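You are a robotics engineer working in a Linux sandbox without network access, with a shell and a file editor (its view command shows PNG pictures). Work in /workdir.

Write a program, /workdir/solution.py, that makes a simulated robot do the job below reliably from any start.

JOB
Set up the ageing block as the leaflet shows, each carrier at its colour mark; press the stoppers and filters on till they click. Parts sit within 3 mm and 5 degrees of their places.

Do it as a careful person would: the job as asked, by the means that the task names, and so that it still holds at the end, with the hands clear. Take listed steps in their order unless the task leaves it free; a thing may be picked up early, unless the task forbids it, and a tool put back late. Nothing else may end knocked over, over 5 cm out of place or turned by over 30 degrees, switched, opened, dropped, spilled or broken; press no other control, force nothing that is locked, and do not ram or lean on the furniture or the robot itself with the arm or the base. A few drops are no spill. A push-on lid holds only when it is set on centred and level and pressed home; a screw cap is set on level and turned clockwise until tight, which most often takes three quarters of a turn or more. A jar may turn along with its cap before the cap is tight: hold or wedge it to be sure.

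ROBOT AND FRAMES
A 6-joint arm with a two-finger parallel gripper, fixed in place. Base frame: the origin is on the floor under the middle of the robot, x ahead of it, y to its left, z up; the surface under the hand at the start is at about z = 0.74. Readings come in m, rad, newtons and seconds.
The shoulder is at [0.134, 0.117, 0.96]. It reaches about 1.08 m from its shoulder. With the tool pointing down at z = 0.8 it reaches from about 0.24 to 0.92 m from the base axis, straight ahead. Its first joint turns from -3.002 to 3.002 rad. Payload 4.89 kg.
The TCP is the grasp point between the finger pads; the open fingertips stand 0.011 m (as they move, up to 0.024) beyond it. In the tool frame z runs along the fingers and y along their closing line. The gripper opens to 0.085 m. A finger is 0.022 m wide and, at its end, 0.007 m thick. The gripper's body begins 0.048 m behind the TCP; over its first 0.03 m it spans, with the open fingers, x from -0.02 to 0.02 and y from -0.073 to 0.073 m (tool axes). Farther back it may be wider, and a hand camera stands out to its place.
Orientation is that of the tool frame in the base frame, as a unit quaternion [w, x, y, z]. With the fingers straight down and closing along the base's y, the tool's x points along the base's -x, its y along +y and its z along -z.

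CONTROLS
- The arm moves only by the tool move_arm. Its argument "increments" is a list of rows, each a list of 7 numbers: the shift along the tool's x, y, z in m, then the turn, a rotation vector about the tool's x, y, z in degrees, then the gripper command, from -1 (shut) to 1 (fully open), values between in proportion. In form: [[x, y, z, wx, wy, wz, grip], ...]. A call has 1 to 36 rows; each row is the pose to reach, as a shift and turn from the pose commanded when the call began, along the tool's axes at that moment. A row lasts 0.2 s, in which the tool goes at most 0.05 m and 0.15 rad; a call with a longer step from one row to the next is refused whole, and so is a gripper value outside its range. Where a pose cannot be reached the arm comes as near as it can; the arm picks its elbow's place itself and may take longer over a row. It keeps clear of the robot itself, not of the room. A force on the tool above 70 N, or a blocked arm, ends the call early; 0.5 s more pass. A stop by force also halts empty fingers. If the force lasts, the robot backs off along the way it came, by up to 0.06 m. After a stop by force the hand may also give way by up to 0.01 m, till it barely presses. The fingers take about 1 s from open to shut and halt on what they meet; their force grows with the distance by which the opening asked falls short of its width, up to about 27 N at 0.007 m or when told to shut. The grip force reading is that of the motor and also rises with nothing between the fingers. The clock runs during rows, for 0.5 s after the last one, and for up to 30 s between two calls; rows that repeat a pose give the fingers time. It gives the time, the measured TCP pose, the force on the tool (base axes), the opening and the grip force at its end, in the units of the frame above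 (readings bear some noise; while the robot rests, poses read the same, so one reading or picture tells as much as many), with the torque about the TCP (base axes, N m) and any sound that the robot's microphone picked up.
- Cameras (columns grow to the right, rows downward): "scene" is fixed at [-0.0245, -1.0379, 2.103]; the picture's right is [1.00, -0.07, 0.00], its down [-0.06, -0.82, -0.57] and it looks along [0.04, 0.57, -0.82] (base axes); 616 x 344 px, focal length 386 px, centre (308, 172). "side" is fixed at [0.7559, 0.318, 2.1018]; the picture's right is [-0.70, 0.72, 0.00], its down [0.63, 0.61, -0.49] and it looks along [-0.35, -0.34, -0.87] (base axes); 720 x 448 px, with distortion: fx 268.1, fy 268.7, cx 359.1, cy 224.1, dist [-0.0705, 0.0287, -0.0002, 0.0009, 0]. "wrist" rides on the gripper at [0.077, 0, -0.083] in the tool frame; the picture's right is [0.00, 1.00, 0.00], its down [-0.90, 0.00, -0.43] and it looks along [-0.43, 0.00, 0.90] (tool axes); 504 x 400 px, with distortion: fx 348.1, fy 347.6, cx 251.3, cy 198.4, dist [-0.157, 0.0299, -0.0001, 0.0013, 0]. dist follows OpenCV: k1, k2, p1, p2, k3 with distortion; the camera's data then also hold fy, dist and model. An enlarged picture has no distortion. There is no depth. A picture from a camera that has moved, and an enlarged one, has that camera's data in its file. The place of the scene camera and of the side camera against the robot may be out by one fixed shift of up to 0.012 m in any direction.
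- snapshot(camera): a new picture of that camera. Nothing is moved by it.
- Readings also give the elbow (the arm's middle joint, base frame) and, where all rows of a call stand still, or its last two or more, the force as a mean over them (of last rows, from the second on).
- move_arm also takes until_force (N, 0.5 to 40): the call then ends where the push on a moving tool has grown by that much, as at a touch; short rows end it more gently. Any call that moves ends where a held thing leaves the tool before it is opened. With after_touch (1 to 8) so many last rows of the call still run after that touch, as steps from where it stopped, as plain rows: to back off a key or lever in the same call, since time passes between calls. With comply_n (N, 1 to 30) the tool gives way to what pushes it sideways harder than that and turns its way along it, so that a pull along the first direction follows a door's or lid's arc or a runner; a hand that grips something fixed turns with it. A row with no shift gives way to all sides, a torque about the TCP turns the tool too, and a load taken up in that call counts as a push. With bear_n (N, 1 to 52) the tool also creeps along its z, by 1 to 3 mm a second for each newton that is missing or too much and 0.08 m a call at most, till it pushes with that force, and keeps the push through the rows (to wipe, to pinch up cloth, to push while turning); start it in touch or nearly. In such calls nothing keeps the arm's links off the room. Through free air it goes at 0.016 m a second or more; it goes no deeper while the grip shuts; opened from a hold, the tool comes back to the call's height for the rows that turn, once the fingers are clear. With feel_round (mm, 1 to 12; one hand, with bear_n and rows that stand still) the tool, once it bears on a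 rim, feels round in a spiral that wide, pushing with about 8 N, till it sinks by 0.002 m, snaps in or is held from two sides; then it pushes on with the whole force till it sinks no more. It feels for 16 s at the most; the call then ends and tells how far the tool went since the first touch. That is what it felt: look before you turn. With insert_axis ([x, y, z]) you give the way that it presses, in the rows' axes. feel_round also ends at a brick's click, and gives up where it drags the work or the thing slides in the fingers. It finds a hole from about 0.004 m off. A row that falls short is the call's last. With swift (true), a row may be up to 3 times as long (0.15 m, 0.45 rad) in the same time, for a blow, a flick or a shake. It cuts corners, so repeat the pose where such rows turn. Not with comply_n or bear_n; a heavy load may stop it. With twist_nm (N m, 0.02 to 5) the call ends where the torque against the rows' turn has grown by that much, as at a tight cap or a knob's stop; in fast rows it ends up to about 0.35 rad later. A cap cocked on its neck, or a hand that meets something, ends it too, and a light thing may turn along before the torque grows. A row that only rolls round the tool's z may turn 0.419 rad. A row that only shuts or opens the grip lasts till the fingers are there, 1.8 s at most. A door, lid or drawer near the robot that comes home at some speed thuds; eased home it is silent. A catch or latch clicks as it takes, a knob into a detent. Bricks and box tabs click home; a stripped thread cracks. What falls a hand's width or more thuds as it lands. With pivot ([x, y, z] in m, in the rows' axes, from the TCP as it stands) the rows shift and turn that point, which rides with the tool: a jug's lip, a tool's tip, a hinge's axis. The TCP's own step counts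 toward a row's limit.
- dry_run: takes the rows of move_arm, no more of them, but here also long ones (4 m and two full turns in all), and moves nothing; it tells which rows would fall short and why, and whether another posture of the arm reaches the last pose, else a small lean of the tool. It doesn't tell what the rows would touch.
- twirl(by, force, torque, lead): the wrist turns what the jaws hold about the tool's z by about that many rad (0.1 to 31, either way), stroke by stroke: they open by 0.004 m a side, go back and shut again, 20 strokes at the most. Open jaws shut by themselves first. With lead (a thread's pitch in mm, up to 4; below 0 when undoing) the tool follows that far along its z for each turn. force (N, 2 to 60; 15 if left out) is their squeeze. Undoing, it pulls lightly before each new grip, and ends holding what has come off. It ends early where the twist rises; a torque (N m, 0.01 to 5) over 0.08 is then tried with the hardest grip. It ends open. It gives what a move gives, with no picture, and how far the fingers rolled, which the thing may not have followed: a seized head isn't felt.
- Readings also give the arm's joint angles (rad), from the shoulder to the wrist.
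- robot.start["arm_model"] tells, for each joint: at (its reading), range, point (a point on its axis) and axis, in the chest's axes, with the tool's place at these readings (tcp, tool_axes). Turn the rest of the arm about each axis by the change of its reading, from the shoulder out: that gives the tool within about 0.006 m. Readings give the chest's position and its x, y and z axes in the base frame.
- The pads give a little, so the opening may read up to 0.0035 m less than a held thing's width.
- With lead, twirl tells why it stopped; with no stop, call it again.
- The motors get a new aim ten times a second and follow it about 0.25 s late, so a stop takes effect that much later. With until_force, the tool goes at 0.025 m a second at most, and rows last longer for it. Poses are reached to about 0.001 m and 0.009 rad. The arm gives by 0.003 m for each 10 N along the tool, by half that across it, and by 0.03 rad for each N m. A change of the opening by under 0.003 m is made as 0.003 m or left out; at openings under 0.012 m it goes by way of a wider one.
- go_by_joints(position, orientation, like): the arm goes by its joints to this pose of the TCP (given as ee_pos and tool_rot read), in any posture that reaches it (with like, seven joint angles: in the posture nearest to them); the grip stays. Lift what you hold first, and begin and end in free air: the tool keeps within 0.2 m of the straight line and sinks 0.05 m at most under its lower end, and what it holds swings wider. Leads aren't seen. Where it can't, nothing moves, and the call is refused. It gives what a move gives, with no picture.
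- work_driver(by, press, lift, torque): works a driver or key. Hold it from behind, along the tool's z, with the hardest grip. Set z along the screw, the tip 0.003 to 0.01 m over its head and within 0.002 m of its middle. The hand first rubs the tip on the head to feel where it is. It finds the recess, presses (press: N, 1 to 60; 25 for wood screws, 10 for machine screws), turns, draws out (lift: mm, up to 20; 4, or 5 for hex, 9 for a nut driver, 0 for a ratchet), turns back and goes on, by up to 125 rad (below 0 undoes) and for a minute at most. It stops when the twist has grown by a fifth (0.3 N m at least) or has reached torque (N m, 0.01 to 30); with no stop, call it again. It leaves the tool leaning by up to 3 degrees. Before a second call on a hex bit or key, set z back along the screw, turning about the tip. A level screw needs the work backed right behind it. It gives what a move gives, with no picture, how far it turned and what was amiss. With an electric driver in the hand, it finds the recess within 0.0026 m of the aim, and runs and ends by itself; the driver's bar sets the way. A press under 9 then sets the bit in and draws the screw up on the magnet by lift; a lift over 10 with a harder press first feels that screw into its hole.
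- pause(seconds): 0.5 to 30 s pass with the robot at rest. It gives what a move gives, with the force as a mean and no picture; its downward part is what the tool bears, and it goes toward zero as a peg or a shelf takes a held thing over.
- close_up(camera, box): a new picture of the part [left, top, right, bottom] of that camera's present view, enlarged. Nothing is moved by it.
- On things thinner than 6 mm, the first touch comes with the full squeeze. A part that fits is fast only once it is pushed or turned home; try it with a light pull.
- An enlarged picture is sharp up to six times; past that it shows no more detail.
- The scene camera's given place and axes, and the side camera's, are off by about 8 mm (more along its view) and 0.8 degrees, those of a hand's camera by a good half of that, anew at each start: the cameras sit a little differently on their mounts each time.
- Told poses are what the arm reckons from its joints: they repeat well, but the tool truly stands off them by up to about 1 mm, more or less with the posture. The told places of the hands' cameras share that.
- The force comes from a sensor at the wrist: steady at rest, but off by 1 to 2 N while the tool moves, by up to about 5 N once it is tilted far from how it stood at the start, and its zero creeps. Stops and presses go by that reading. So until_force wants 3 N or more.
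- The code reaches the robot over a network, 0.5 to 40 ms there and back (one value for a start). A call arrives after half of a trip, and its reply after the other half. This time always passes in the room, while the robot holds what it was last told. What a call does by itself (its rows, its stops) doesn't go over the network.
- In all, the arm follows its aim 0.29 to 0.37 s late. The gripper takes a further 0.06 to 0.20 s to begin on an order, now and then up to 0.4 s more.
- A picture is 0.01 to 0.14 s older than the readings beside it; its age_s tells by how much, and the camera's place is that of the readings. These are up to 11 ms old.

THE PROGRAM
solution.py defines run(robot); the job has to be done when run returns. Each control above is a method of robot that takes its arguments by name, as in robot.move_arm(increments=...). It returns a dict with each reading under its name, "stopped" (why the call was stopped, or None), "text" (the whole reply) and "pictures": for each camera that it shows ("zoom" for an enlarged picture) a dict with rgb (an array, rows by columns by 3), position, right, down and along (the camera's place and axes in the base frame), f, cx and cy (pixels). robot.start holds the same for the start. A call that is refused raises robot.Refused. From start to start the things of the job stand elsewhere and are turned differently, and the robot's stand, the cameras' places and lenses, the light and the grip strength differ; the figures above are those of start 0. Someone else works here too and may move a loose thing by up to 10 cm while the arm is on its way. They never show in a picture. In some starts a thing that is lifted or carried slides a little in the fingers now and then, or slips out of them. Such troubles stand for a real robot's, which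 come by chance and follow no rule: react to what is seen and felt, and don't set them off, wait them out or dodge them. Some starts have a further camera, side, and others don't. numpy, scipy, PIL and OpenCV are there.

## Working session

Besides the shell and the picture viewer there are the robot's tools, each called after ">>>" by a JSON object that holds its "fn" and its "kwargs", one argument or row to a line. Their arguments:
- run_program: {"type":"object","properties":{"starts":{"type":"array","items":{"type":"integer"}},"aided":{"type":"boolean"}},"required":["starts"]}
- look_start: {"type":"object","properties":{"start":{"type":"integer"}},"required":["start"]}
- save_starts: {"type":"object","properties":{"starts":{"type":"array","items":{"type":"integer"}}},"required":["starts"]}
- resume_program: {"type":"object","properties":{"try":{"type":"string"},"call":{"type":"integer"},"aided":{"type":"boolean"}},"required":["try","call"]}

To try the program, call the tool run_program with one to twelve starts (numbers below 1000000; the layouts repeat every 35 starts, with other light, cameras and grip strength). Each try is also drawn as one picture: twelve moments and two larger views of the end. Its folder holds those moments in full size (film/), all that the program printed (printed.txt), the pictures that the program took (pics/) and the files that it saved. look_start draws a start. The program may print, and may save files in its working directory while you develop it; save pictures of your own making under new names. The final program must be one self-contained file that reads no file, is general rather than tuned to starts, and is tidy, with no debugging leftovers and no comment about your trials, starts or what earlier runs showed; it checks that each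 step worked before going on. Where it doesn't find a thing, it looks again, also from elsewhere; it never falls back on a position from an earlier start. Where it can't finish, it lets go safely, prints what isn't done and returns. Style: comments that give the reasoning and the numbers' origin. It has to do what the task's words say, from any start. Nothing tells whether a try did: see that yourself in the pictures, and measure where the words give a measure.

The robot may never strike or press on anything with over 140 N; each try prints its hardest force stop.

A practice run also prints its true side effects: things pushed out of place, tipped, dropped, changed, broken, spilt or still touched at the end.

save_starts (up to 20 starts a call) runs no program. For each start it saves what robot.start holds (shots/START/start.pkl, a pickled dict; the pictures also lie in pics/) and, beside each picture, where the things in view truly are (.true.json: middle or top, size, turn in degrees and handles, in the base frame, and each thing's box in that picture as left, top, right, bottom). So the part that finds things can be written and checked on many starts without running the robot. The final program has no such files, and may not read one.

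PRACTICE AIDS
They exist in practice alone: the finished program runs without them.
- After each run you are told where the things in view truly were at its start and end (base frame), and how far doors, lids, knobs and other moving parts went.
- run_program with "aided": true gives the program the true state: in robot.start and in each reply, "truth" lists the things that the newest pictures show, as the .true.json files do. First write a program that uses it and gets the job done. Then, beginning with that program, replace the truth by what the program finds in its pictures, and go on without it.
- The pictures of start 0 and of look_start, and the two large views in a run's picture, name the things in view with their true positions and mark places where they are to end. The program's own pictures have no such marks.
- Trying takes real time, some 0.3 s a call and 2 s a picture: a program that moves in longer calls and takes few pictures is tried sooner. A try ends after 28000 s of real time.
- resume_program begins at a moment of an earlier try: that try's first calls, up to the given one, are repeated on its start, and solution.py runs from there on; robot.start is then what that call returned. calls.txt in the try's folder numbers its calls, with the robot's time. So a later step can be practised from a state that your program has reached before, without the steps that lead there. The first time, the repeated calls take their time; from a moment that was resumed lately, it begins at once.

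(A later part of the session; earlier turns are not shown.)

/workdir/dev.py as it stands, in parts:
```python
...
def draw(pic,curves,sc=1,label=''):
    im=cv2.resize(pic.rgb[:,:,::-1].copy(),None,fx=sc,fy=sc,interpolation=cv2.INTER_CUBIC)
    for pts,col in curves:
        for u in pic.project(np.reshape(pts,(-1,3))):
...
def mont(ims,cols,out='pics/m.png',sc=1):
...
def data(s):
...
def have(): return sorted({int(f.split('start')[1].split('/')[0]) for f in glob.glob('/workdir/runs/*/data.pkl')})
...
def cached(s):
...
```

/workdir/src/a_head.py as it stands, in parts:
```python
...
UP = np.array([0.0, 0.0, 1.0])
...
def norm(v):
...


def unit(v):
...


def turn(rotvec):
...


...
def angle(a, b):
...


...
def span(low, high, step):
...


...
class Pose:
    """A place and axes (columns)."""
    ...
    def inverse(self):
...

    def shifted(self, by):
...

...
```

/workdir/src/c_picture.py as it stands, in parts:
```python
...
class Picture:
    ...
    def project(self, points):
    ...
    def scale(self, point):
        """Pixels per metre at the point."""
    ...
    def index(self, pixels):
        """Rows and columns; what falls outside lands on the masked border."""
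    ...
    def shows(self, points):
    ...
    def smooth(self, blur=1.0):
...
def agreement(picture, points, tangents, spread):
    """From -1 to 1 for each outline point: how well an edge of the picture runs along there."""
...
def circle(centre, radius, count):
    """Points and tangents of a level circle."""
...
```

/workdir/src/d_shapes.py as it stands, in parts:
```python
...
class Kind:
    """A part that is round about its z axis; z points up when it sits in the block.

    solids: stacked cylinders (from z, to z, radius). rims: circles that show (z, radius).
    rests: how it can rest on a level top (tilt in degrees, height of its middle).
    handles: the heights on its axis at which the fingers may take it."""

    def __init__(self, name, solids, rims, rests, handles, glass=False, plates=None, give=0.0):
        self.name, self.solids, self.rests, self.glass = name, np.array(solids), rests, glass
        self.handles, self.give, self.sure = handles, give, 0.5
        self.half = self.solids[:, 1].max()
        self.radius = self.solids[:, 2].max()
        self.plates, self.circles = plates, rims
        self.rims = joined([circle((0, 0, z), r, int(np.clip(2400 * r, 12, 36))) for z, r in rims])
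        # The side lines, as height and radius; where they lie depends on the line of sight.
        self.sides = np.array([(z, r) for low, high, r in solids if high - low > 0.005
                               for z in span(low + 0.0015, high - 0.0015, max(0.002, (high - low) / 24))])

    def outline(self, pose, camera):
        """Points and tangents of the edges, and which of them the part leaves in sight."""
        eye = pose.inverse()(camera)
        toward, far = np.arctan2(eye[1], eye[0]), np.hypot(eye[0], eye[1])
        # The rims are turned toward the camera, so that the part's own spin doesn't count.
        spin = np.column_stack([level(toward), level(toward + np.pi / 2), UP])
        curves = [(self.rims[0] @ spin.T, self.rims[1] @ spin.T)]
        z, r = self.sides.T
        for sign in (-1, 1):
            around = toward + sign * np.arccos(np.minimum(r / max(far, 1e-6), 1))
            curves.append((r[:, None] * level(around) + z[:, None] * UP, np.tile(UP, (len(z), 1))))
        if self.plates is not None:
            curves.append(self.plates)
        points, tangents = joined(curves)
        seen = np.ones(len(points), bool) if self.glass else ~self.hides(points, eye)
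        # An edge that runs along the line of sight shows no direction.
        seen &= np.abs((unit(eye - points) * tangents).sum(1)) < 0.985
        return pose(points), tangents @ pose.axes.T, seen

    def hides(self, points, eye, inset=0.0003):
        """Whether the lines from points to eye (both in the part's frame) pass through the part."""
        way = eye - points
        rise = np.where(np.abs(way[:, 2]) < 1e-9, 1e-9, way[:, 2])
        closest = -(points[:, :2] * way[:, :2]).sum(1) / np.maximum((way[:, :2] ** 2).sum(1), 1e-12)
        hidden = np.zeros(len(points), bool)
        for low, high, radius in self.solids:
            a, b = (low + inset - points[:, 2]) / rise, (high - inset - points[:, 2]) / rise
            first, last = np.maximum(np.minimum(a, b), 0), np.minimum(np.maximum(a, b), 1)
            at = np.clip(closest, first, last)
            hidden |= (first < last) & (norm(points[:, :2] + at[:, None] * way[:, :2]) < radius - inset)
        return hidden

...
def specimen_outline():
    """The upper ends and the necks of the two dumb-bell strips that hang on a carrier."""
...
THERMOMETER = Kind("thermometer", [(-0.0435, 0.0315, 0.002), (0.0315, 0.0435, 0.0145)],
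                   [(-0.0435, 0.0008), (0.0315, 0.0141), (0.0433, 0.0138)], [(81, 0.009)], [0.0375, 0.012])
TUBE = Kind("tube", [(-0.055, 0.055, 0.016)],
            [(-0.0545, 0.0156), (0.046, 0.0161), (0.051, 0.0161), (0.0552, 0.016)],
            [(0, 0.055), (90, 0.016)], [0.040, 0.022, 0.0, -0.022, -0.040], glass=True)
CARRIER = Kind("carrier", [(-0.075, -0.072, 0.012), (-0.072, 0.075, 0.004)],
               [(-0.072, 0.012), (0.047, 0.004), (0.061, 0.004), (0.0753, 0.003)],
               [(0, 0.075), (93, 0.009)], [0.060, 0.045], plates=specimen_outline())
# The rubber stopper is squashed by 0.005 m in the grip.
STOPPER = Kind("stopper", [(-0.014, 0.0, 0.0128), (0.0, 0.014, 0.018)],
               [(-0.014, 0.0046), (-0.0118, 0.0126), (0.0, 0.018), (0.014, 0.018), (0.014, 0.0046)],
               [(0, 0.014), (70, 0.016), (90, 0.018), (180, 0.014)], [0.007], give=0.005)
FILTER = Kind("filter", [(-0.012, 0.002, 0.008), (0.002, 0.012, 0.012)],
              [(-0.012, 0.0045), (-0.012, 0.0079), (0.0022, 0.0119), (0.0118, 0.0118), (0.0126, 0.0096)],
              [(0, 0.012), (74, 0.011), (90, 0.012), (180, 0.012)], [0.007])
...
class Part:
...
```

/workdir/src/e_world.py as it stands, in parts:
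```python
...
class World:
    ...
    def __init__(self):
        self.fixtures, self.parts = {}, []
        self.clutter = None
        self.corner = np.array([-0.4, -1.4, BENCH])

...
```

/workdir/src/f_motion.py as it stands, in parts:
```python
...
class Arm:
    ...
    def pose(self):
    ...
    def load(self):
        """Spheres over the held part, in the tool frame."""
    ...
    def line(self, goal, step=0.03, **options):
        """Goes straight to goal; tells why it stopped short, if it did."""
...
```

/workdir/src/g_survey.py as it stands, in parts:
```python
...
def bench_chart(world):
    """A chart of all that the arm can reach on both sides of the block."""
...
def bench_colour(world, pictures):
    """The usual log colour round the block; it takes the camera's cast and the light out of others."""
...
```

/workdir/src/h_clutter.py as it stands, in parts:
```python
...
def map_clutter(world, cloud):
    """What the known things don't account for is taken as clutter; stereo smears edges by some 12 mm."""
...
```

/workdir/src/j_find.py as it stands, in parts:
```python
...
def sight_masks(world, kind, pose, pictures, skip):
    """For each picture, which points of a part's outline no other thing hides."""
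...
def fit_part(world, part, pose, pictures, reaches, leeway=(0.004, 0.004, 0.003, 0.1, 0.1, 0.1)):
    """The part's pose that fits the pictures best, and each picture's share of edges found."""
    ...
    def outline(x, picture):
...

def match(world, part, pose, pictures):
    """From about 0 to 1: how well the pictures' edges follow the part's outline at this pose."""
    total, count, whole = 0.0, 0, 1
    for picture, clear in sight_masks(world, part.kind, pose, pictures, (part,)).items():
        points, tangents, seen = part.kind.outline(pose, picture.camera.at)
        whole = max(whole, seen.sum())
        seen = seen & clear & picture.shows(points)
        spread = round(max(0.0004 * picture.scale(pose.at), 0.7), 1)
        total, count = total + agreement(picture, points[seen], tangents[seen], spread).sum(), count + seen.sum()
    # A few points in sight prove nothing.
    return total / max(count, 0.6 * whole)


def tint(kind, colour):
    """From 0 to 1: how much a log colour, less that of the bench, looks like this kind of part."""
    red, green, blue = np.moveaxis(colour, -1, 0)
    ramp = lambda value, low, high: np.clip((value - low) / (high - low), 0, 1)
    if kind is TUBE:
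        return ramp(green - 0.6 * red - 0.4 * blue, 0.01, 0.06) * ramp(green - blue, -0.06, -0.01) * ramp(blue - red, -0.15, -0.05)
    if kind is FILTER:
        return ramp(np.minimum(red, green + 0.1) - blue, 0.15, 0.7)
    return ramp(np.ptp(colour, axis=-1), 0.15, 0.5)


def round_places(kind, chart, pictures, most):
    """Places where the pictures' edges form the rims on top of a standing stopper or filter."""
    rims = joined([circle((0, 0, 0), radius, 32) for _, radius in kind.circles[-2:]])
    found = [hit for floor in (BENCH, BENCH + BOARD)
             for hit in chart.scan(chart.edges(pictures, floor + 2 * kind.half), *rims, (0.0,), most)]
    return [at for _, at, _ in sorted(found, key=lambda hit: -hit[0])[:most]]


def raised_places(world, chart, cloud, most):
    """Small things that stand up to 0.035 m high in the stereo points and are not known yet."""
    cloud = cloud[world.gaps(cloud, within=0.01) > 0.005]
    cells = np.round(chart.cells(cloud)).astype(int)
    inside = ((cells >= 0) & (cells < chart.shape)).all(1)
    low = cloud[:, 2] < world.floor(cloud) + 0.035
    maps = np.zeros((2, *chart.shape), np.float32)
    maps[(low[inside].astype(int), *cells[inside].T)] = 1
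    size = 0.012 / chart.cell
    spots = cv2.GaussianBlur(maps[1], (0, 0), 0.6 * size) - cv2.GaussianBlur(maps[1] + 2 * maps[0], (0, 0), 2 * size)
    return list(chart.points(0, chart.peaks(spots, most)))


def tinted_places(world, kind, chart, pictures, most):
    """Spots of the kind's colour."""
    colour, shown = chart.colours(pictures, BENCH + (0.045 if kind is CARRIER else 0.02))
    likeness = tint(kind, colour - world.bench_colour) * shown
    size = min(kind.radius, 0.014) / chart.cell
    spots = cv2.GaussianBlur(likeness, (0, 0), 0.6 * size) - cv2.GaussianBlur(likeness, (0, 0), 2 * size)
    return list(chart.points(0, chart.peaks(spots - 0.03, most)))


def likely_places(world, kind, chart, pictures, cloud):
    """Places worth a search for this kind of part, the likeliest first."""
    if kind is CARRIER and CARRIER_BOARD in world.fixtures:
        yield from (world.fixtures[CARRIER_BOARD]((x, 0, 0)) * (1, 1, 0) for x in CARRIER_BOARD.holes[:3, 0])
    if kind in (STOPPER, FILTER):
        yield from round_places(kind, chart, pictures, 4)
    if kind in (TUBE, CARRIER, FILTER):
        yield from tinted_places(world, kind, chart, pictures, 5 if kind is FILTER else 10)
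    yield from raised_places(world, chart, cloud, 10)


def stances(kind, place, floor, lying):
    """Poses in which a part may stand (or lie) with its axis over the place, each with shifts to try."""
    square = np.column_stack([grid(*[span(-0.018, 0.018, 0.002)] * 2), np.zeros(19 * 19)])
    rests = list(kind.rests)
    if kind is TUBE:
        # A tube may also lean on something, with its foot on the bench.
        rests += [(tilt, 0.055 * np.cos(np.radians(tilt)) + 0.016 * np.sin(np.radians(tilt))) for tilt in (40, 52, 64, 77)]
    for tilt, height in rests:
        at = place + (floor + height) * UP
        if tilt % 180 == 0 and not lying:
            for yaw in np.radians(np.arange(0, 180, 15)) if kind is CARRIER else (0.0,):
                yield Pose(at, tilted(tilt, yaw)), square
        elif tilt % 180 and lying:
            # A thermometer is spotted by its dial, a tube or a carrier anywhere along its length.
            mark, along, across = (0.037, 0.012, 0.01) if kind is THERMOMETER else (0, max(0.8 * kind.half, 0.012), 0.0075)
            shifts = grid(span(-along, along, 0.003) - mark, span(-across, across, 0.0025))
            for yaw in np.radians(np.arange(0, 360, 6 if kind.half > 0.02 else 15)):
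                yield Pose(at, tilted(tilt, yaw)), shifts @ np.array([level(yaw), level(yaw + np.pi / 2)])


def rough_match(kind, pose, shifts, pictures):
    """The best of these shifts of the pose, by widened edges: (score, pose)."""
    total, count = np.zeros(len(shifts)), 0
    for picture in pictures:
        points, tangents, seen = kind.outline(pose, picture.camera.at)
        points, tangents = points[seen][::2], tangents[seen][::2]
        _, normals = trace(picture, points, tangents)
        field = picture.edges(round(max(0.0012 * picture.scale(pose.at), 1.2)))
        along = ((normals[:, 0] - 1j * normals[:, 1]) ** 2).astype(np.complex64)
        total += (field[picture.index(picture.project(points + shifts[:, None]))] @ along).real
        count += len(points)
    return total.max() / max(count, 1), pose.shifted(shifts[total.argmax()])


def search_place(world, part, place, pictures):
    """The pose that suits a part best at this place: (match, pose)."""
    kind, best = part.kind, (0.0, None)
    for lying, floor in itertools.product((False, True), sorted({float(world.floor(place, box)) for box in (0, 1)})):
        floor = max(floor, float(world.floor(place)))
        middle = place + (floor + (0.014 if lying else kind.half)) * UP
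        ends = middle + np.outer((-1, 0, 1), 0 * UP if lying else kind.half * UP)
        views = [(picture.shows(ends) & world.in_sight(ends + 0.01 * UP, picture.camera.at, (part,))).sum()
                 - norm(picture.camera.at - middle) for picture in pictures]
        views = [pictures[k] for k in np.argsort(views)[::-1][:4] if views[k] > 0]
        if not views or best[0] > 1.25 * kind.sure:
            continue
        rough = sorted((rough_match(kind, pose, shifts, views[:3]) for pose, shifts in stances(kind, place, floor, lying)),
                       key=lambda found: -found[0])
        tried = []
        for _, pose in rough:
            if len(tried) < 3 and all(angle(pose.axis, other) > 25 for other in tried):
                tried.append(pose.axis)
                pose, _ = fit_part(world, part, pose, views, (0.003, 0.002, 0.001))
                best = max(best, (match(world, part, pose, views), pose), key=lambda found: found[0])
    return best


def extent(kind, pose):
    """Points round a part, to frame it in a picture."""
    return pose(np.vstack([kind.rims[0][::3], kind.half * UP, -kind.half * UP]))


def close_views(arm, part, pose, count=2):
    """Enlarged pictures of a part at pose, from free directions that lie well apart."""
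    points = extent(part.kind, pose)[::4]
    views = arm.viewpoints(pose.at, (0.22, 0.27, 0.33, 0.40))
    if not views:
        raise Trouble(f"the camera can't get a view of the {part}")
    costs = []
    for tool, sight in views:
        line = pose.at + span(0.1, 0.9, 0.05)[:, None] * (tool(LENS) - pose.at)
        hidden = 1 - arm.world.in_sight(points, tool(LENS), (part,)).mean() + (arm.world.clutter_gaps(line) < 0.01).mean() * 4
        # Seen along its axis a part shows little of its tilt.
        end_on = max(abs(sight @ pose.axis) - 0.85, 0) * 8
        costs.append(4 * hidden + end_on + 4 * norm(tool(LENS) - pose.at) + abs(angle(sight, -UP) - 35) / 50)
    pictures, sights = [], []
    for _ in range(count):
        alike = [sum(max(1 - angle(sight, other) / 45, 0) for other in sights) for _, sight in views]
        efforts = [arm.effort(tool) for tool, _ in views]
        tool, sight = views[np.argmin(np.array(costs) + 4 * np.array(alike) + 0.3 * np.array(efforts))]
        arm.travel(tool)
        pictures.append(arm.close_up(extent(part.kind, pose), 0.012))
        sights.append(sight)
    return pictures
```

View /workdir/pics/m.png

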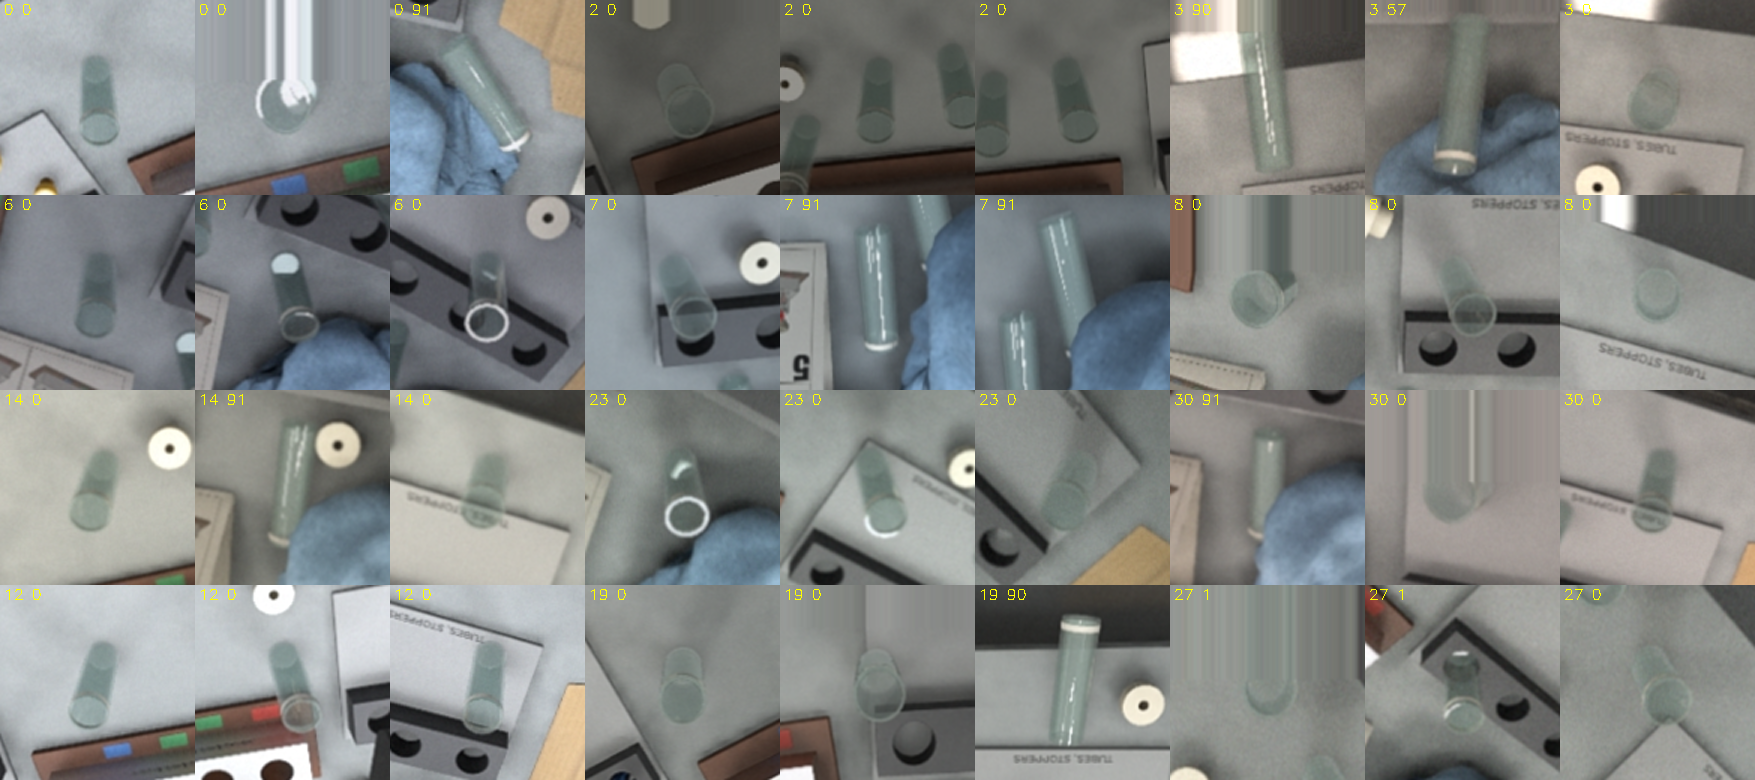

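```bash
cd /workdir && cat > t.py <<'EOF'
from dev import *
ims=[]
for s in (0,2,3,6,8,9,10,12,14,16,18,19,20,21,25,27,31,34):
    D=data(s); w,c=cached(s); P=D['far']+D['near']
    n=0
    for t in w.parts:
        if t.kind is TUBE: continue
        if t.kind is CARRIER:
            n+=1
            if n>1 or s>12: continue
        elif t.kind is not THERMOMETER and angle(t.pose.axis,UP)<10: continue
        V=sorted([q for q in P if q.shows(t.pose(np.array([[0,0,1],[0,0,-1]])*t.kind.half)).all()],key=lambda q:norm(q.camera.at-t.pose.at))
        pic=V[0]; u=pic.project(t.pose.at)
        im=cv2.getRectSubPix(pic.rgb[:,:,::-1].copy(),(110,110),(float(u[0]),float(u[1]))); im=cv2.resize(im,None,fx=1.75,fy=1.75,interpolation=cv2.INTER_CUBIC); cv2.putText(im,f'{s} {t.kind.name[:4]} {angle(t.pose.axis,UP):.0f}',(3,14),0,.5,(0,255,255)); ims.append(im)
mont(ims,9)
EOF
python3 t.py && echo ok
```

```text
ok
```

View /workdir/pics/m.png

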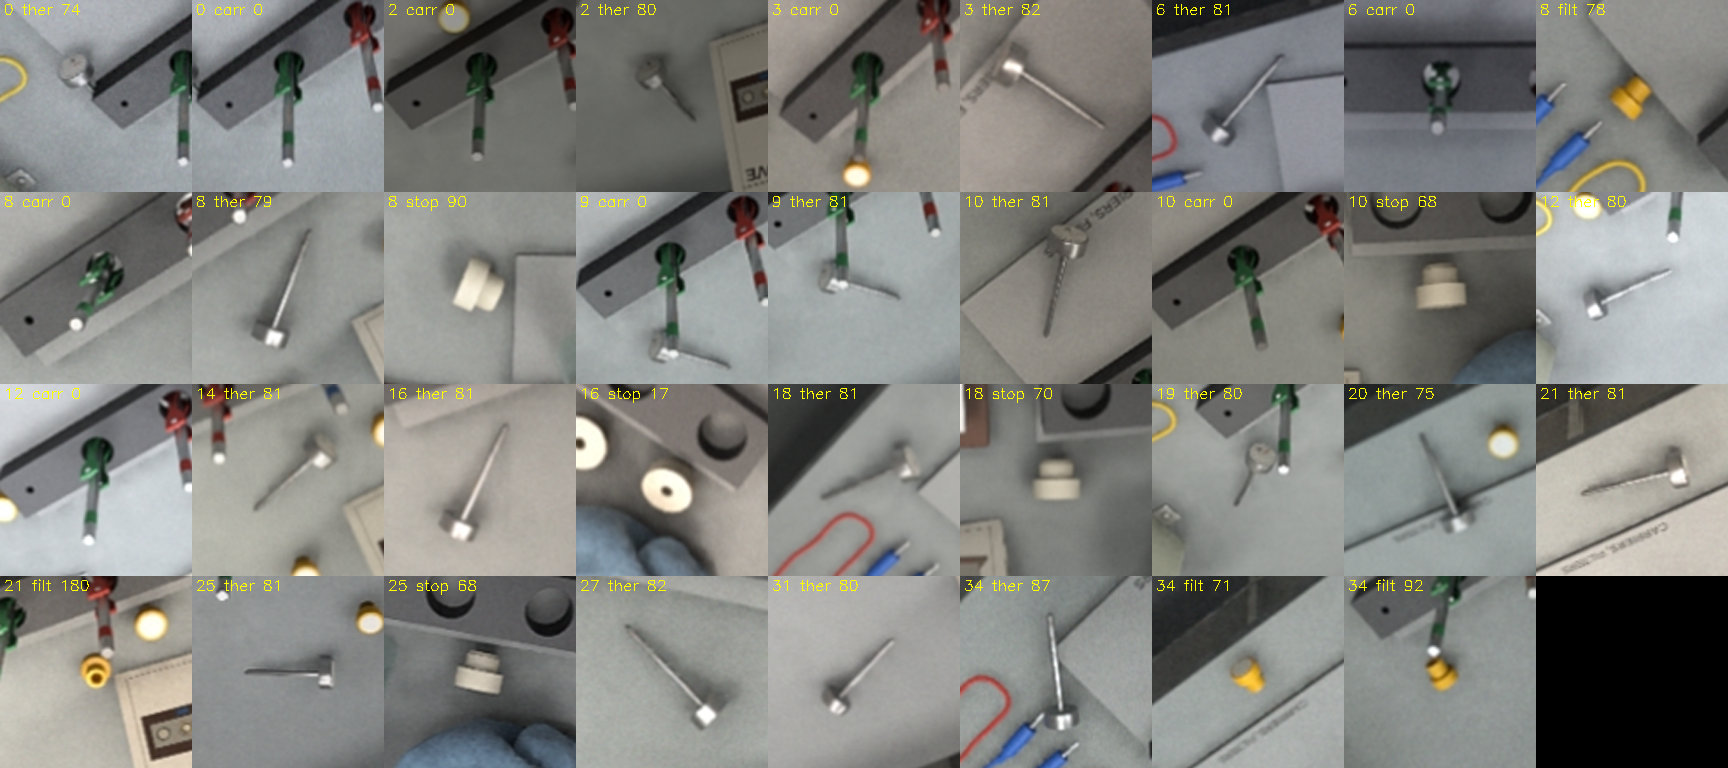

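```bash
cd /workdir && python3 - <<'EOF'
import re
p='src/d_shapes.py'; s=open(p).read()
s=s.replace('''                               for z in span(low + 0.0015, high - 0.0015, max(0.002, (high - low) / 24))])
''','''                               for z in span(low + 0.0015, high - 0.0015, max(0.002, (high - low) / 24))])
        coloured = solids if coloured is None else coloured
        self.inner = np.vstack([circle((0, 0, z), 0.7 * r, 6)[0] for low, high, r in coloured
                                for z in span(low + 0.003, high - 0.003, 0.012)])
        self.outer = np.vstack([circle((0, 0, z), r + 0.005, 12)[0] for low, high, r in coloured
                                for z in span(low, high, 0.012)]
                               + [circle((0, 0, z), r, 6)[0] for low, high, r in coloured for z in (low - 0.005, high + 0.005)])
''')
s=s.replace("glass=False, plates=None, give=0.0):","glass=False, plates=None, coloured=None, give=0.0):")
s=s.replace('''    def hides(self''','''    def surround(self, pose, camera):
        """Points inside the part's coloured stretches, and points that show just beside them."""
        eye = pose.inverse()(camera)
        beside = ~self.hides(self.outer + 0.2 * unit(self.outer - eye), eye, -0.0025)
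        return pose(self.inner), pose(self.outer[beside])

    def hides(self''')
s=s.replace("[0.060, 0.045], plates=specimen_outline())","[0.060, 0.045], plates=specimen_outline(),\n               coloured=[(-0.035, 0.003, 0.009), (0.047, 0.061, 0.004)])")
open(p,'w').write(s)
p='src/e_world.py'; s=open(p).read()
s=s.replace("        self.clutter = None\n","        self.clutter, self.bench_colour = None, None\n")
open(p,'w').write(s)
p='src/j_find.py'; s=open(p).read()
a=s.index('def match('); b=s.index('def round_places')
s=s[:a]+'''def tint(kind, colour):
    """From 0 to 1: how much a log colour, less that of the bench, looks like this kind of part."""
    red, green, blue = np.moveaxis(colour, -1, 0)
    ramp = lambda value, low, high: np.clip((value - low) / (high - low), 0, 1)
    if kind is TUBE:
        return ramp(green - 0.6 * red - 0.4 * blue, 0.01, 0.06) * ramp(green - blue, -0.06, -0.01) * ramp(blue - red, -0.15, -0.05)
    if kind is FILTER:
        return ramp(np.minimum(red, green + 0.1) - blue, 0.1, 0.5)
    if kind is STOPPER:
        return ramp(red + 2 * np.clip(red - blue, -0.1, 0.12), 0.1, 0.5) * ramp(red - blue, 0.5, 0.3)
    # The steel thermometer has no colour of its own.
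    return ramp(np.ptp(colour, axis=-1), 0.15, 0.5) * (kind is CARRIER)


def standing_out(world, kind, pose, picture, shifts=np.zeros((1, 3))):
    """For each shift of the pose, how much more of the kind's colour shows inside it than beside it."""
    if kind not in picture.fields:
        picture.fields[kind] = tint(kind, np.log(picture.smooth() + 8) - world.bench_colour) * picture.open
    inner, outer = (picture.fields[kind][picture.index(picture.project(points + shifts[:, None]))].mean(1)
                    for points in kind.surround(pose, picture.camera.at))
    return inner - outer


def match(world, part, pose, pictures, split=False):
    """From about 0 to 1: how well the pictures' edges and colours follow the part at this pose."""
    total, count, whole = 0.0, 0, 1
    for picture, clear in sight_masks(world, part.kind, pose, pictures, (part,)).items():
        points, tangents, seen = part.kind.outline(pose, picture.camera.at)
        whole = max(whole, seen.sum())
        seen = seen & clear & picture.shows(points)
        spread = round(max(0.0004 * picture.scale(pose.at), 0.7), 1)
        total, count = total + agreement(picture, points[seen], tangents[seen], spread).sum(), count + seen.sum()
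    colour = np.mean([standing_out(world, part.kind, pose, picture) for picture in pictures])
    # A few points in sight prove nothing.
    if split: return total / max(count, 0.6 * whole), colour
    return total / max(count, 0.6 * whole) + COLOUR_WEIGHT * colour


COLOUR_WEIGHT = 0.6


'''+s[b:]
s=s.replace("def rough_match(kind, pose, shifts, pictures):","def rough_match(world, kind, pose, shifts, pictures):")
s=s.replace('''    total, count = np.zeros(len(shifts)), 0
    for picture in pictures:
        points, tangents, seen = kind.outline(pose, picture.camera.at)
        points, tangents = points[seen][::2]''','''    total = np.zeros(len(shifts))
    for picture in pictures:
        points, tangents, seen = kind.outline(pose, picture.camera.at)
        points, tangents = points[seen][::2]''')
s=s.replace('''@ along).real
        count += len(points)
    return total.max() / max(count, 1), pose''','''@ along).real / len(points)
        total += COLOUR_WEIGHT * standing_out(world, kind, pose, picture, shifts)
    return total.max() / len(pictures), pose''')
s=s.replace("rough_match(kind, pose, shifts, views[:3])","rough_match(world, kind, pose, shifts, views[:3])")
s=s.replace("    if kind in (TUBE, CARRIER, FILTER):\n","    if kind is not THERMOMETER:\n")
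s=s.replace("if not views or best[0] > 1.25 * kind.sure:","if not views:")
open(p,'w').write(s)
EOF
cat > t.py <<'EOF'
from dev import *
h=int(sys.argv[1]); out={}
for s in have()[h::2]:
    D=data(s); w,c=cached(s); true=w.parts; w.parts=[]; P=D['far']+D['near']; w.bench_colour=bench_colour(w,P); ch=bench_chart(w); t0=time.time()
    for k in (CARRIER,STOPPER,FILTER,TUBE,THERMOMETER):
        R=[]; done=[]
        for rank,pl in enumerate(likely_places(w,k,ch,P,c)):
            if any(norm((pl-d)[:2])<.008 for d in done): continue
            done.append(pl)
            part=Part(k,None); sc,pose=search_place(w,part,pl,P)
            if pose is None: continue
            V=sorted([q for q in P if q.shows(pose.at)],key=lambda q:norm(q.camera.at-pose.at))[:4]
            T=[(i,t) for i,t in enumerate(true) if t.kind is k]; i,t=min(T,key=lambda it:norm(it[1].pose.at-pose.at))
            R.append((rank,sc,*match(w,part,pose,V or P[:1],True),i,norm(t.pose.at-pose.at),angle(t.pose.axis,pose.axis),angle(pose.axis,UP),pose.at,pose.axes))
        out[s,k.name]=R
        w.parts+=[t for t in true if t.kind is k]
    print(s,round(time.time()-t0),flush=True)
    pickle.dump(out,open(f'cache/det{h}.pkl','wb'))
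EOF
cat > t2.py <<'EOF'
import pickle,numpy as np
O={}
for h in (0,1): O.update(pickle.load(open(f'cache/det{h}.pkl','rb')))
for k in ('carrier','stopper','filter','tube','thermometer'):
    print(k); line=[]
    for (s,n),R in sorted(O.items()):
        if n!=k: continue
        good={}
        for r in R:
            if r[5]<.006 and r[6]<15: good[r[4]]=max(good.get(r[4],0),r[1])
        far=max([r[1] for r in R if r[5]>.03]+[0]); 
        wrong=[r for r in R if not(r[5]<.006 and r[6]<15) and r[5]<=.03 and r[1]>good.get(r[4],0)]
        n=1 if k=='thermometer' else 3
        flag='' if len(good)==n and min(good.values())>far and not wrong else ' <<'+str([(round(r[1],2),round(r[5]*1000),round(r[6])) for r in wrong])
        line.append(f"{s}:{len(good)} {min(good.values(),default=0):.2f}/{far:.2f}{flag}")
    print(' | '.join(line))
EOF
export OMP_NUM_THREADS=1 OPENBLAS_NUM_THREADS=1; (timeout 560 python3 t.py 0 > o0 2>&1 & timeout 560 python3 t.py 1 > o1 2>&1; wait); cat o0 o1 | tr '\n' ';'; python3 t2.py
```

```text
0 77;2 83;4 90;6 82;8 99;10 81;1 71;3 75;5 82;7 95;9 91;11 91;carrier
0:3 0.74/0.76 <<[] | 1:3 0.64/0.66 <<[] | 2:3 0.72/0.80 <<[] | 3:3 0.63/0.76 <<[] | 4:3 0.74/0.79 <<[] | 5:3 0.42/0.77 <<[] | 6:3 0.45/0.77 <<[] | 7:3 0.67/0.76 <<[] | 8:3 0.58/0.65 <<[] | 9:3 0.72/0.76 <<[] | 10:3 0.66/0.74 <<[] | 11:3 0.67/0.81 <<[]
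stopper
0:3 1.07/0.71 | 1:3 1.06/0.72 | 2:3 0.97/0.70 | 3:3 1.17/0.71 | 4:3 1.15/0.69 | 5:3 1.09/0.73 | 6:3 1.12/0.69 | 7:3 1.21/0.66 | 8:3 0.88/0.69 | 9:3 1.07/0.68 | 10:3 0.93/0.63 | 11:3 1.14/0.74
filter
0:3 1.10/0.70 | 1:3 1.09/0.57 | 2:3 1.04/0.59 | 3:3 1.13/0.73 | 4:3 1.09/0.87 | 5:3 1.06/0.54 | 6:3 1.04/0.70 | 7:3 1.09/0.72 | 8:3 1.10/0.58 | 9:3 1.07/0.75 | 10:3 1.05/0.70 | 11:3 1.12/0.75
tube
0:3 0.72/0.65 | 1:3 0.88/0.54 | 2:3 0.76/0.73 | 3:2 0.77/0.42 <<[(np.float64(0.74), 16, 169), (np.float64(0.81), 13, 177), (np.float64(0.88), 13, 170), (np.float64(0.74), 13, 167), (np.float64(0.84), 11, 169)] | 4:3 0.99/0.45 | 5:3 0.63/0.59 | 6:3 0.69/0.46 | 7:3 0.46/0.57 <<[(np.float64(0.48), 13, 174)] | 8:3 0.69/0.49 | 9:3 0.67/0.45 | 10:3 0.66/0.52 | 11:3 0.85/0.44
thermometer
0:1 0.37/0.29 | 1:1 0.44/0.32 | 2:1 0.43/0.31 | 3:1 0.45/0.28 | 4:1 0.43/0.41 | 5:1 0.41/0.39 | 6:1 0.46/0.37 | 7:1 0.45/0.34 | 8:1 0.47/0.35 | 9:1 0.35/0.47 <<[] | 10:1 0.49/0.28 | 11:1 0.42/0.31
```

```bash
cd /workdir && pgrep -a python
cat > t.py <<'EOF'
from dev import *
h=int(sys.argv[1]); out=[]
rng=np.random.default_rng(0)
for s in have()[h::2]:
    D=data(s); w,c=cached(s); true=w.parts; P=D['far']+D['near']; w.bench_colour=bench_colour(w,P); map_clutter(w,c)
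    for t,(tr,pics) in zip(true,D['close']):
        k=t.kind; tilt=angle(t.pose.axis,UP)
        sc=match(w,t,t.pose,pics,True); _,sh=fit_part(w,t,t.pose,pics,(.001,))
        flip=t.pose*Pose(np.zeros(3),turn([np.pi,0,0])); flip,shf=fit_part(w,t,flip,pics,(.003,.002,.001))
        fs=match(w,t,flip,pics,True)
        out.append((s,k.name,tilt,*sc,sh.mean(),*fs,shf.mean()))
pickle.dump(out,open(f'cache/cl{h}.pkl','wb'))
EOF
export OMP_NUM_THREADS=1 OPENBLAS_NUM_THREADS=1; (timeout 560 python3 t.py 0 > o0 2>&1 & timeout 560 python3 t.py 1 > o1 2>&1; wait); cat o0 o1; python3 - <<'EOF'
import pickle,numpy as np
np.set_printoptions(precision=2,suppress=True,linewidth=170)
O=pickle.load(open('/workdir/cache/cl0.pkl','rb'))+pickle.load(open('/workdir/cache/cl1.pkl','rb'))
for k in ('carrier','stopper','filter','tube','thermometer'):
    for ly in (0,1):
        A=np.array([(o[0],)+o[2:] for o in O if o[1]==k and (o[2]>10)==ly])
        if not len(A): continue
        print(k,ly,len(A),'min',A.min(0)[2:],'med',np.median(A,0)[2:],'max',A.max(0)[5:])
        if ly and k=='tube': print(A)
EOF
```

```text
carrier 0 105 min [ 0.46  0.39  0.63  0.23 -0.05  0.33] med [0.6  0.52 0.78 0.28 0.16 0.4 ] max [0.33 0.35 0.48]
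stopper 0 100 min [0.49 0.29 0.71 0.21 0.23 0.35] med [0.65 0.73 0.94 0.27 0.45 0.44] max [0.32 0.6  0.54]
stopper 1 5 min [0.08 0.49 0.23 0.07 0.35 0.19] med [0.49 0.67 0.76 0.23 0.58 0.42] max [0.25 0.65 0.46]
filter 0 99 min [0.69 0.31 0.71 0.17 0.19 0.29] med [0.79 0.55 0.94 0.27 0.37 0.39] max [0.37 0.45 0.54]
filter 1 6 min [0.12 0.6  0.22 0.14 0.4  0.27] med [0.61 1.   0.79 0.26 0.8  0.41] max [0.31 1.   0.46]
tube 0 96 min [0.37 0.57 0.41 0.25 0.57 0.32] med [0.54 0.85 0.69 0.36 0.86 0.45] max [0.53 0.96 0.63]
tube 1 9 min [0.23 0.62 0.32 0.16 0.62 0.25] med [0.35 0.79 0.47 0.2  0.78 0.31] max [0.32 0.91 0.48]
[[ 0.   90.62  0.23  0.82  0.32  0.17  0.84  0.25]
 [14.   90.96  0.27  0.75  0.37  0.16  0.75  0.27]
 [16.   90.59  0.49  0.79  0.65  0.32  0.78  0.42]
 [30.   90.89  0.34  0.62  0.37  0.2   0.62  0.25]
 [ 3.   89.87  0.47  0.9   0.68  0.28  0.9   0.4 ]
 [ 3.   56.76  0.4   0.91  0.51  0.23  0.91  0.31]
 [ 7.   90.93  0.29  0.78  0.41  0.2   0.75  0.31]
 [ 7.   90.85  0.35  0.72  0.47  0.18  0.71  0.29]
 [19.   89.76  0.49  0.82  0.78  0.28  0.82  0.48]]
thermometer 1 35 min [0.23 0.   0.35 0.14 0.   0.27] med [0.53 0.   0.72 0.23 0.   0.38] max [0.32 0.   0.47]
```

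```bash
cd /workdir && cat > t.py <<'EOF'
from dev import *
O=pickle.load(open('/workdir/cache/cl0.pkl','rb'))+pickle.load(open('/workdir/cache/cl1.pkl','rb'))
low=[(o[0],o[1],o[2]) for o in O if o[3]<0.33 or (o[1]=='tube' and o[3]<.38)]
print(low); ims=[]
for s,n,tilt in low:
    D=data(s); w,c=cached(s)
    for t,(tr,pics) in zip(w.parts,D['close']):
        if t.kind.name==n and abs(angle(t.pose.axis,UP)-tilt)<1e-6:
            for pic in pics:
                o=t.kind.outline(t.pose,pic.camera.at); ims.append(draw(pic,[(o[0][o[2]],(0,0,255))],.6,f'{s} {n} {tr["tilt"]}'))
mont(ims,6)
EOF
python3 t.py
```

```text
[(0, 'tube', np.float64(90.6184927189574)), (14, 'tube', np.float64(90.95538445698025)), (18, 'thermometer', np.float64(81.08964224018017)), (30, 'tube', np.float64(90.88893437345477)), (34, 'thermometer', np.float64(87.40372564889411)), (34, 'filter', np.float64(70.60163522793886)), (34, 'tube', np.float64(0.7277051003525887)), (7, 'tube', np.float64(90.92962378167019)), (7, 'tube', np.float64(90.8502705224947)), (19, 'thermometer', np.float64(80.08577970049022)), (25, 'tube', np.float64(1.3591876303939248)), (25, 'stopper', np.float64(67.63220937567624))]
```

View /workdir/pics/m.png

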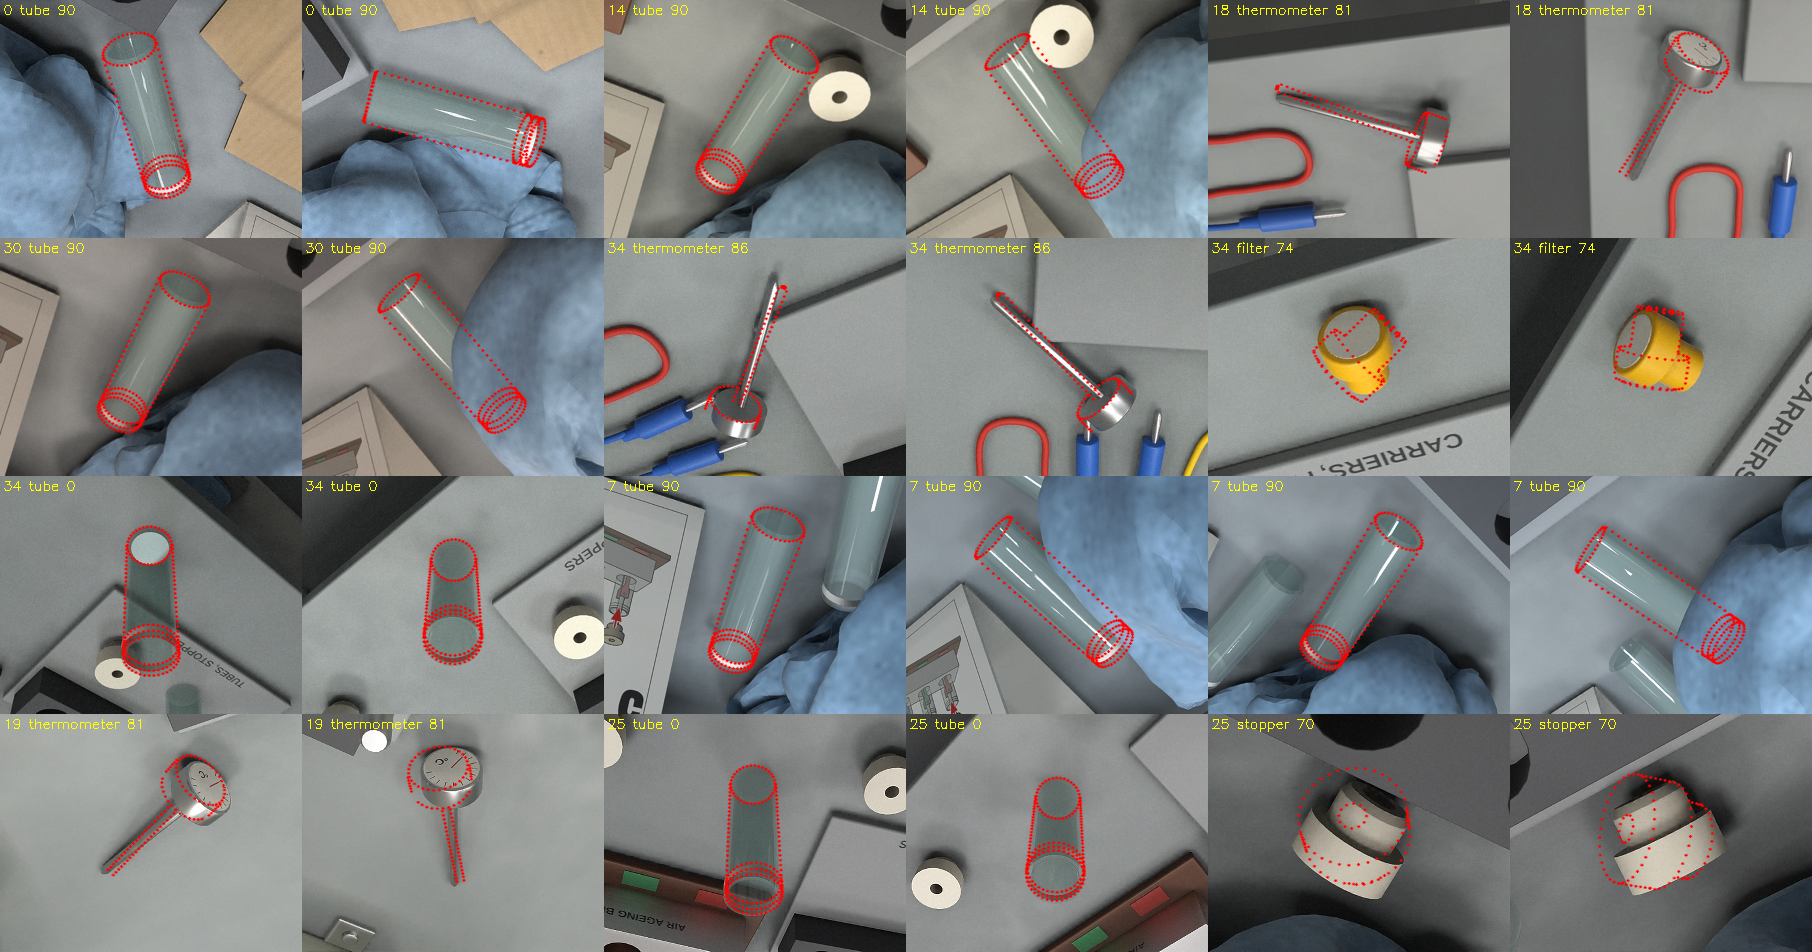

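```bash
cd /workdir && python3 - <<'EOF'
p='src/d_shapes.py'; s=open(p).read()
s=s.replace("glass=False, plates=None, coloured=None, give=0.0):","leans=(), glass=False, plates=None, coloured=None, give=0.0):")
s=s.replace("self.handles, self.give, self.sure = handles, give, 0.5","self.handles, self.leans, self.give = handles, list(leans), give")
s=s.replace("    handles: the heights","    leans: the same where one end is on something else.\n    handles: the heights")
s=s.replace("[(81, 0.009)], [0.0375, 0.012])","[(81, 0.009)], [0.0375, 0.012],\n                   leans=[(75, 0.005), (87, 0.0125)])")
s=s.replace("-0.022, -0.040], glass=True)","-0.022, -0.040],\n            leans=[(40, 0.052), (52, 0.046), (64, 0.038), (77, 0.028)], glass=True)")
s=s.replace('''        seen = np.ones(len(points), bool) if self.glass else ~self.hides(points, eye)
''','''        seen = ~self.hides(points, eye)
        if self.glass:
            # A tube's two ends show through the glass; the far side of its band hardly does.
            seen |= np.abs(points[:, 2]) > self.half - 0.001
''')
open(p,'w').write(s)
p='src/j_find.py'; s=open(p).read()
a=s.index('    rests = list(kind.rests)'); b=s.index('        at = place + (floor + height)')
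s=s[:a]+"    for tilt, height in kind.rests + kind.leans:\n"+s[b:]
s=s.replace('''def extent(kind''','''def polish(world, part, pose, pictures):
    """Fits from several starts close by, since one rim is easily taken for the next: (match, pose)."""
    best = -1.0, pose
    for way in np.vstack([np.zeros(3), pose.axis, -pose.axis, UP, -UP]):
        fitted, _ = fit_part(world, part, best[1].shifted(0.004 * way), pictures, (0.003, 0.002, 0.001, 0.0006))
        best = max(best, (match(world, part, fitted, pictures), fitted), key=lambda found: found[0])
    return best


def spot(kind, pose):
    """The place on the bench by which a part is sought: its middle, or a thermometer's dial."""
    return pose(kind.handles[0] * UP * (kind is THERMOMETER)) * (1, 1, 0)


def extent(kind''')
open(p,'w').write(s)
p='src/i_grips.py'; s=open(p).read()
open(p,'w').write(s)
EOF
sed -i 's/def spot(kind, pose)/def place_of(kind, pose)/' src/j_find.py
cat > t.py <<'EOF'
from dev import *
h=int(sys.argv[1]); out=[]
rng=np.random.default_rng(h)
for s in have()[h::2]:
    D=data(s); w,c=cached(s); true=w.parts; P=D['far']+D['near']; w.bench_colour=bench_colour(w,P); map_clutter(w,c); seen=set()
    for t,(tr,pics) in zip(true,D['close']):
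        k=t.kind; tilt=tr['tilt']
        if tilt<3 and (k in seen or s%3): continue
        if tilt<3: seen.add(k)
        t0=time.time()
        sc,pose=search_place(w,t,place_of(k,t.pose)+rng.uniform(-.006,.006,3)*(1,1,0),pics)
        sc,pose=polish(w,t,pose,pics); e,cl=match(w,t,pose,pics,True)
        flip=pose*Pose(np.zeros(3),turn([np.pi,0,0])); flip,shf=fit_part(w,t,flip,pics,(.003,.002,.001))
        out.append((s,k.name,tilt,e,cl,sc,match(w,t,flip,pics),norm(pose.at-tr['centre'])*1000,angle(pose.axis,UP)-tilt,angle(pose.axis,t.pose.axis),time.time()-t0))
        if sc>match(w,t,t.pose,pics): t.pose=pose
    f=f'/workdir/cache/{s}.pkl'; C=pickle.load(open(f,'rb')); C['parts']=[(n,t.pose.at,t.pose.axes,ti) for (n,_,_,ti),t in zip(C['parts'],true)]; pickle.dump(C,open(f,'wb'))
pickle.dump(out,open(f'cache/cl{h}.pkl','wb'))
EOF
export OMP_NUM_THREADS=1 OPENBLAS_NUM_THREADS=1; (timeout 560 python3 t.py 0 > o0 2>&1 & timeout 560 python3 t.py 1 > o1 2>&1; wait); cat o0 o1; python3 - <<'EOF'
import pickle,numpy as np
np.set_printoptions(precision=2,suppress=True,linewidth=170)
O=pickle.load(open('/workdir/cache/cl0.pkl','rb'))+pickle.load(open('/workdir/cache/cl1.pkl','rb'))
print('s tilt edge colour score flip err dtilt dang time')
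for k in ('carrier','stopper','filter','tube','thermometer'):
    for ly in (0,1):
        A=np.array([(o[0],)+o[2:] for o in O if o[1]==k and (o[2]>10)==ly])
        if not len(A): continue
        print(k,ly,len(A),'min',A.min(0)[2:5],'med',np.median(A,0)[2:],'max',np.abs(A).max(0)[5:])
        if ly and k=='tube': print(A)
        else: print(A[(A[:,6]>2.5)|(A[:,8]>5)|(A[:,2]<.42)])
EOF
```

```text
s tilt edge colour score flip err dtilt dang time
carrier 0 12 min [0.59 0.41 0.84] med [0.6  0.48 0.89 0.31 1.08 0.11 0.05 0.9 ] max [0.47 2.22 0.27 0.13 1.21]
[]
stopper 0 12 min [0.61 0.45 0.92] med [0.64 0.74 1.08 0.53 1.24 0.2  0.13 0.38] max [0.61 1.94 1.42 0.78 0.56]
[]
stopper 1 5 min [0.47 0.56 0.87] med [ 0.53  0.67  0.99  0.51  1.14 -0.15  0.24  0.41] max [  0.58   1.62   0.41 123.58   0.44]
[[ 25.    70.     0.47   0.67   0.87   0.51   1.62  -0.15 123.58   0.41]]
filter 0 12 min [0.77 0.53 1.08] med [0.82 0.56 1.16 0.48 1.15 0.36 1.34 0.42] max [0.54 1.58 0.69 1.72 0.58]
[]
filter 1 6 min [0.65 0.74 1.12] med [ 0.7   1.    1.29  0.72  1.42 -0.09  1.58  0.43] max [  0.89   2.2    1.19 111.45   0.63]
[[ 34.    74.     0.68   0.74   1.12   0.54   2.2    1.19 111.45   0.55]]
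tube 0 12 min [0.47 0.8  1.  ] med [0.58 0.89 1.09 0.95 1.43 0.11 0.24 1.7 ] max [1.03 2.32 0.19 0.46 4.16]
[]
tube 1 9 min [0.36 0.64 0.79] med [0.42 0.81 0.85 0.7  1.5  0.83 0.16 1.65] max [0.89 1.69 1.09 1.07 1.74]
[[ 0.   90.    0.36  0.82  0.85  0.7   1.39  0.87  0.34  1.7 ]
 [14.   90.    0.36  0.75  0.8   0.67  1.69  1.09  0.16  1.74]
 [16.   91.    0.54  0.81  1.03  0.89  1.59 -0.51  0.11  1.65]
 [30.   90.    0.41  0.64  0.79  0.63  1.55  0.98  0.12  1.25]
 [ 3.   90.    0.48  0.89  1.02  0.88  1.52  0.7   0.84  1.64]
 [ 3.   58.    0.42  0.89  0.96  0.84  1.3  -0.17  1.07  1.74]
 [ 7.   90.    0.38  0.78  0.85  0.7   1.25  0.83  0.11  1.62]
 [ 7.   90.    0.42  0.72  0.85  0.67  1.5   0.86  0.11  1.64]
 [19.   90.    0.49  0.82  0.99  0.86  1.44  0.08  0.32  1.72]]
thermometer 1 35 min [0.42 0.   0.42] med [ 0.53  0.    0.53  0.23  1.68 -0.48  1.3   0.7 ] max [0.32 4.   4.51 7.12 1.34]
[[ 4.   81.    0.53  0.    0.53  0.23  2.65 -2.32  2.09  0.66]
 [18.   81.    0.53  0.    0.53  0.23  0.6  -0.45  7.12  0.64]
 [22.   81.    0.53  0.    0.53  0.24  2.73  0.59  1.39  0.7 ]
 [30.   77.    0.45  0.    0.45  0.25  4.   -1.87  4.11  1.34]
 [34.   86.    0.42  0.    0.42  0.19  2.45  0.85  6.02  0.94]
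 [ 7.   87.    0.54  0.    0.54  0.16  3.99 -4.51  3.97  0.66]
 [11.   81.    0.65  0.    0.65  0.31  3.36 -0.8   0.71  0.66]
 [15.   81.    0.43  0.    0.43  0.21  2.9  -2.18  2.93  0.7 ]
 [19.   81.    0.64  0.    0.64  0.21  1.41 -0.66  7.06  0.74]
 [23.   81.    0.52  0.    0.52  0.32  2.68 -0.24  0.02  1.08]
 [33.   81.    0.48  0.    0.48  0.21  2.71 -0.79  1.78  0.94]]
```

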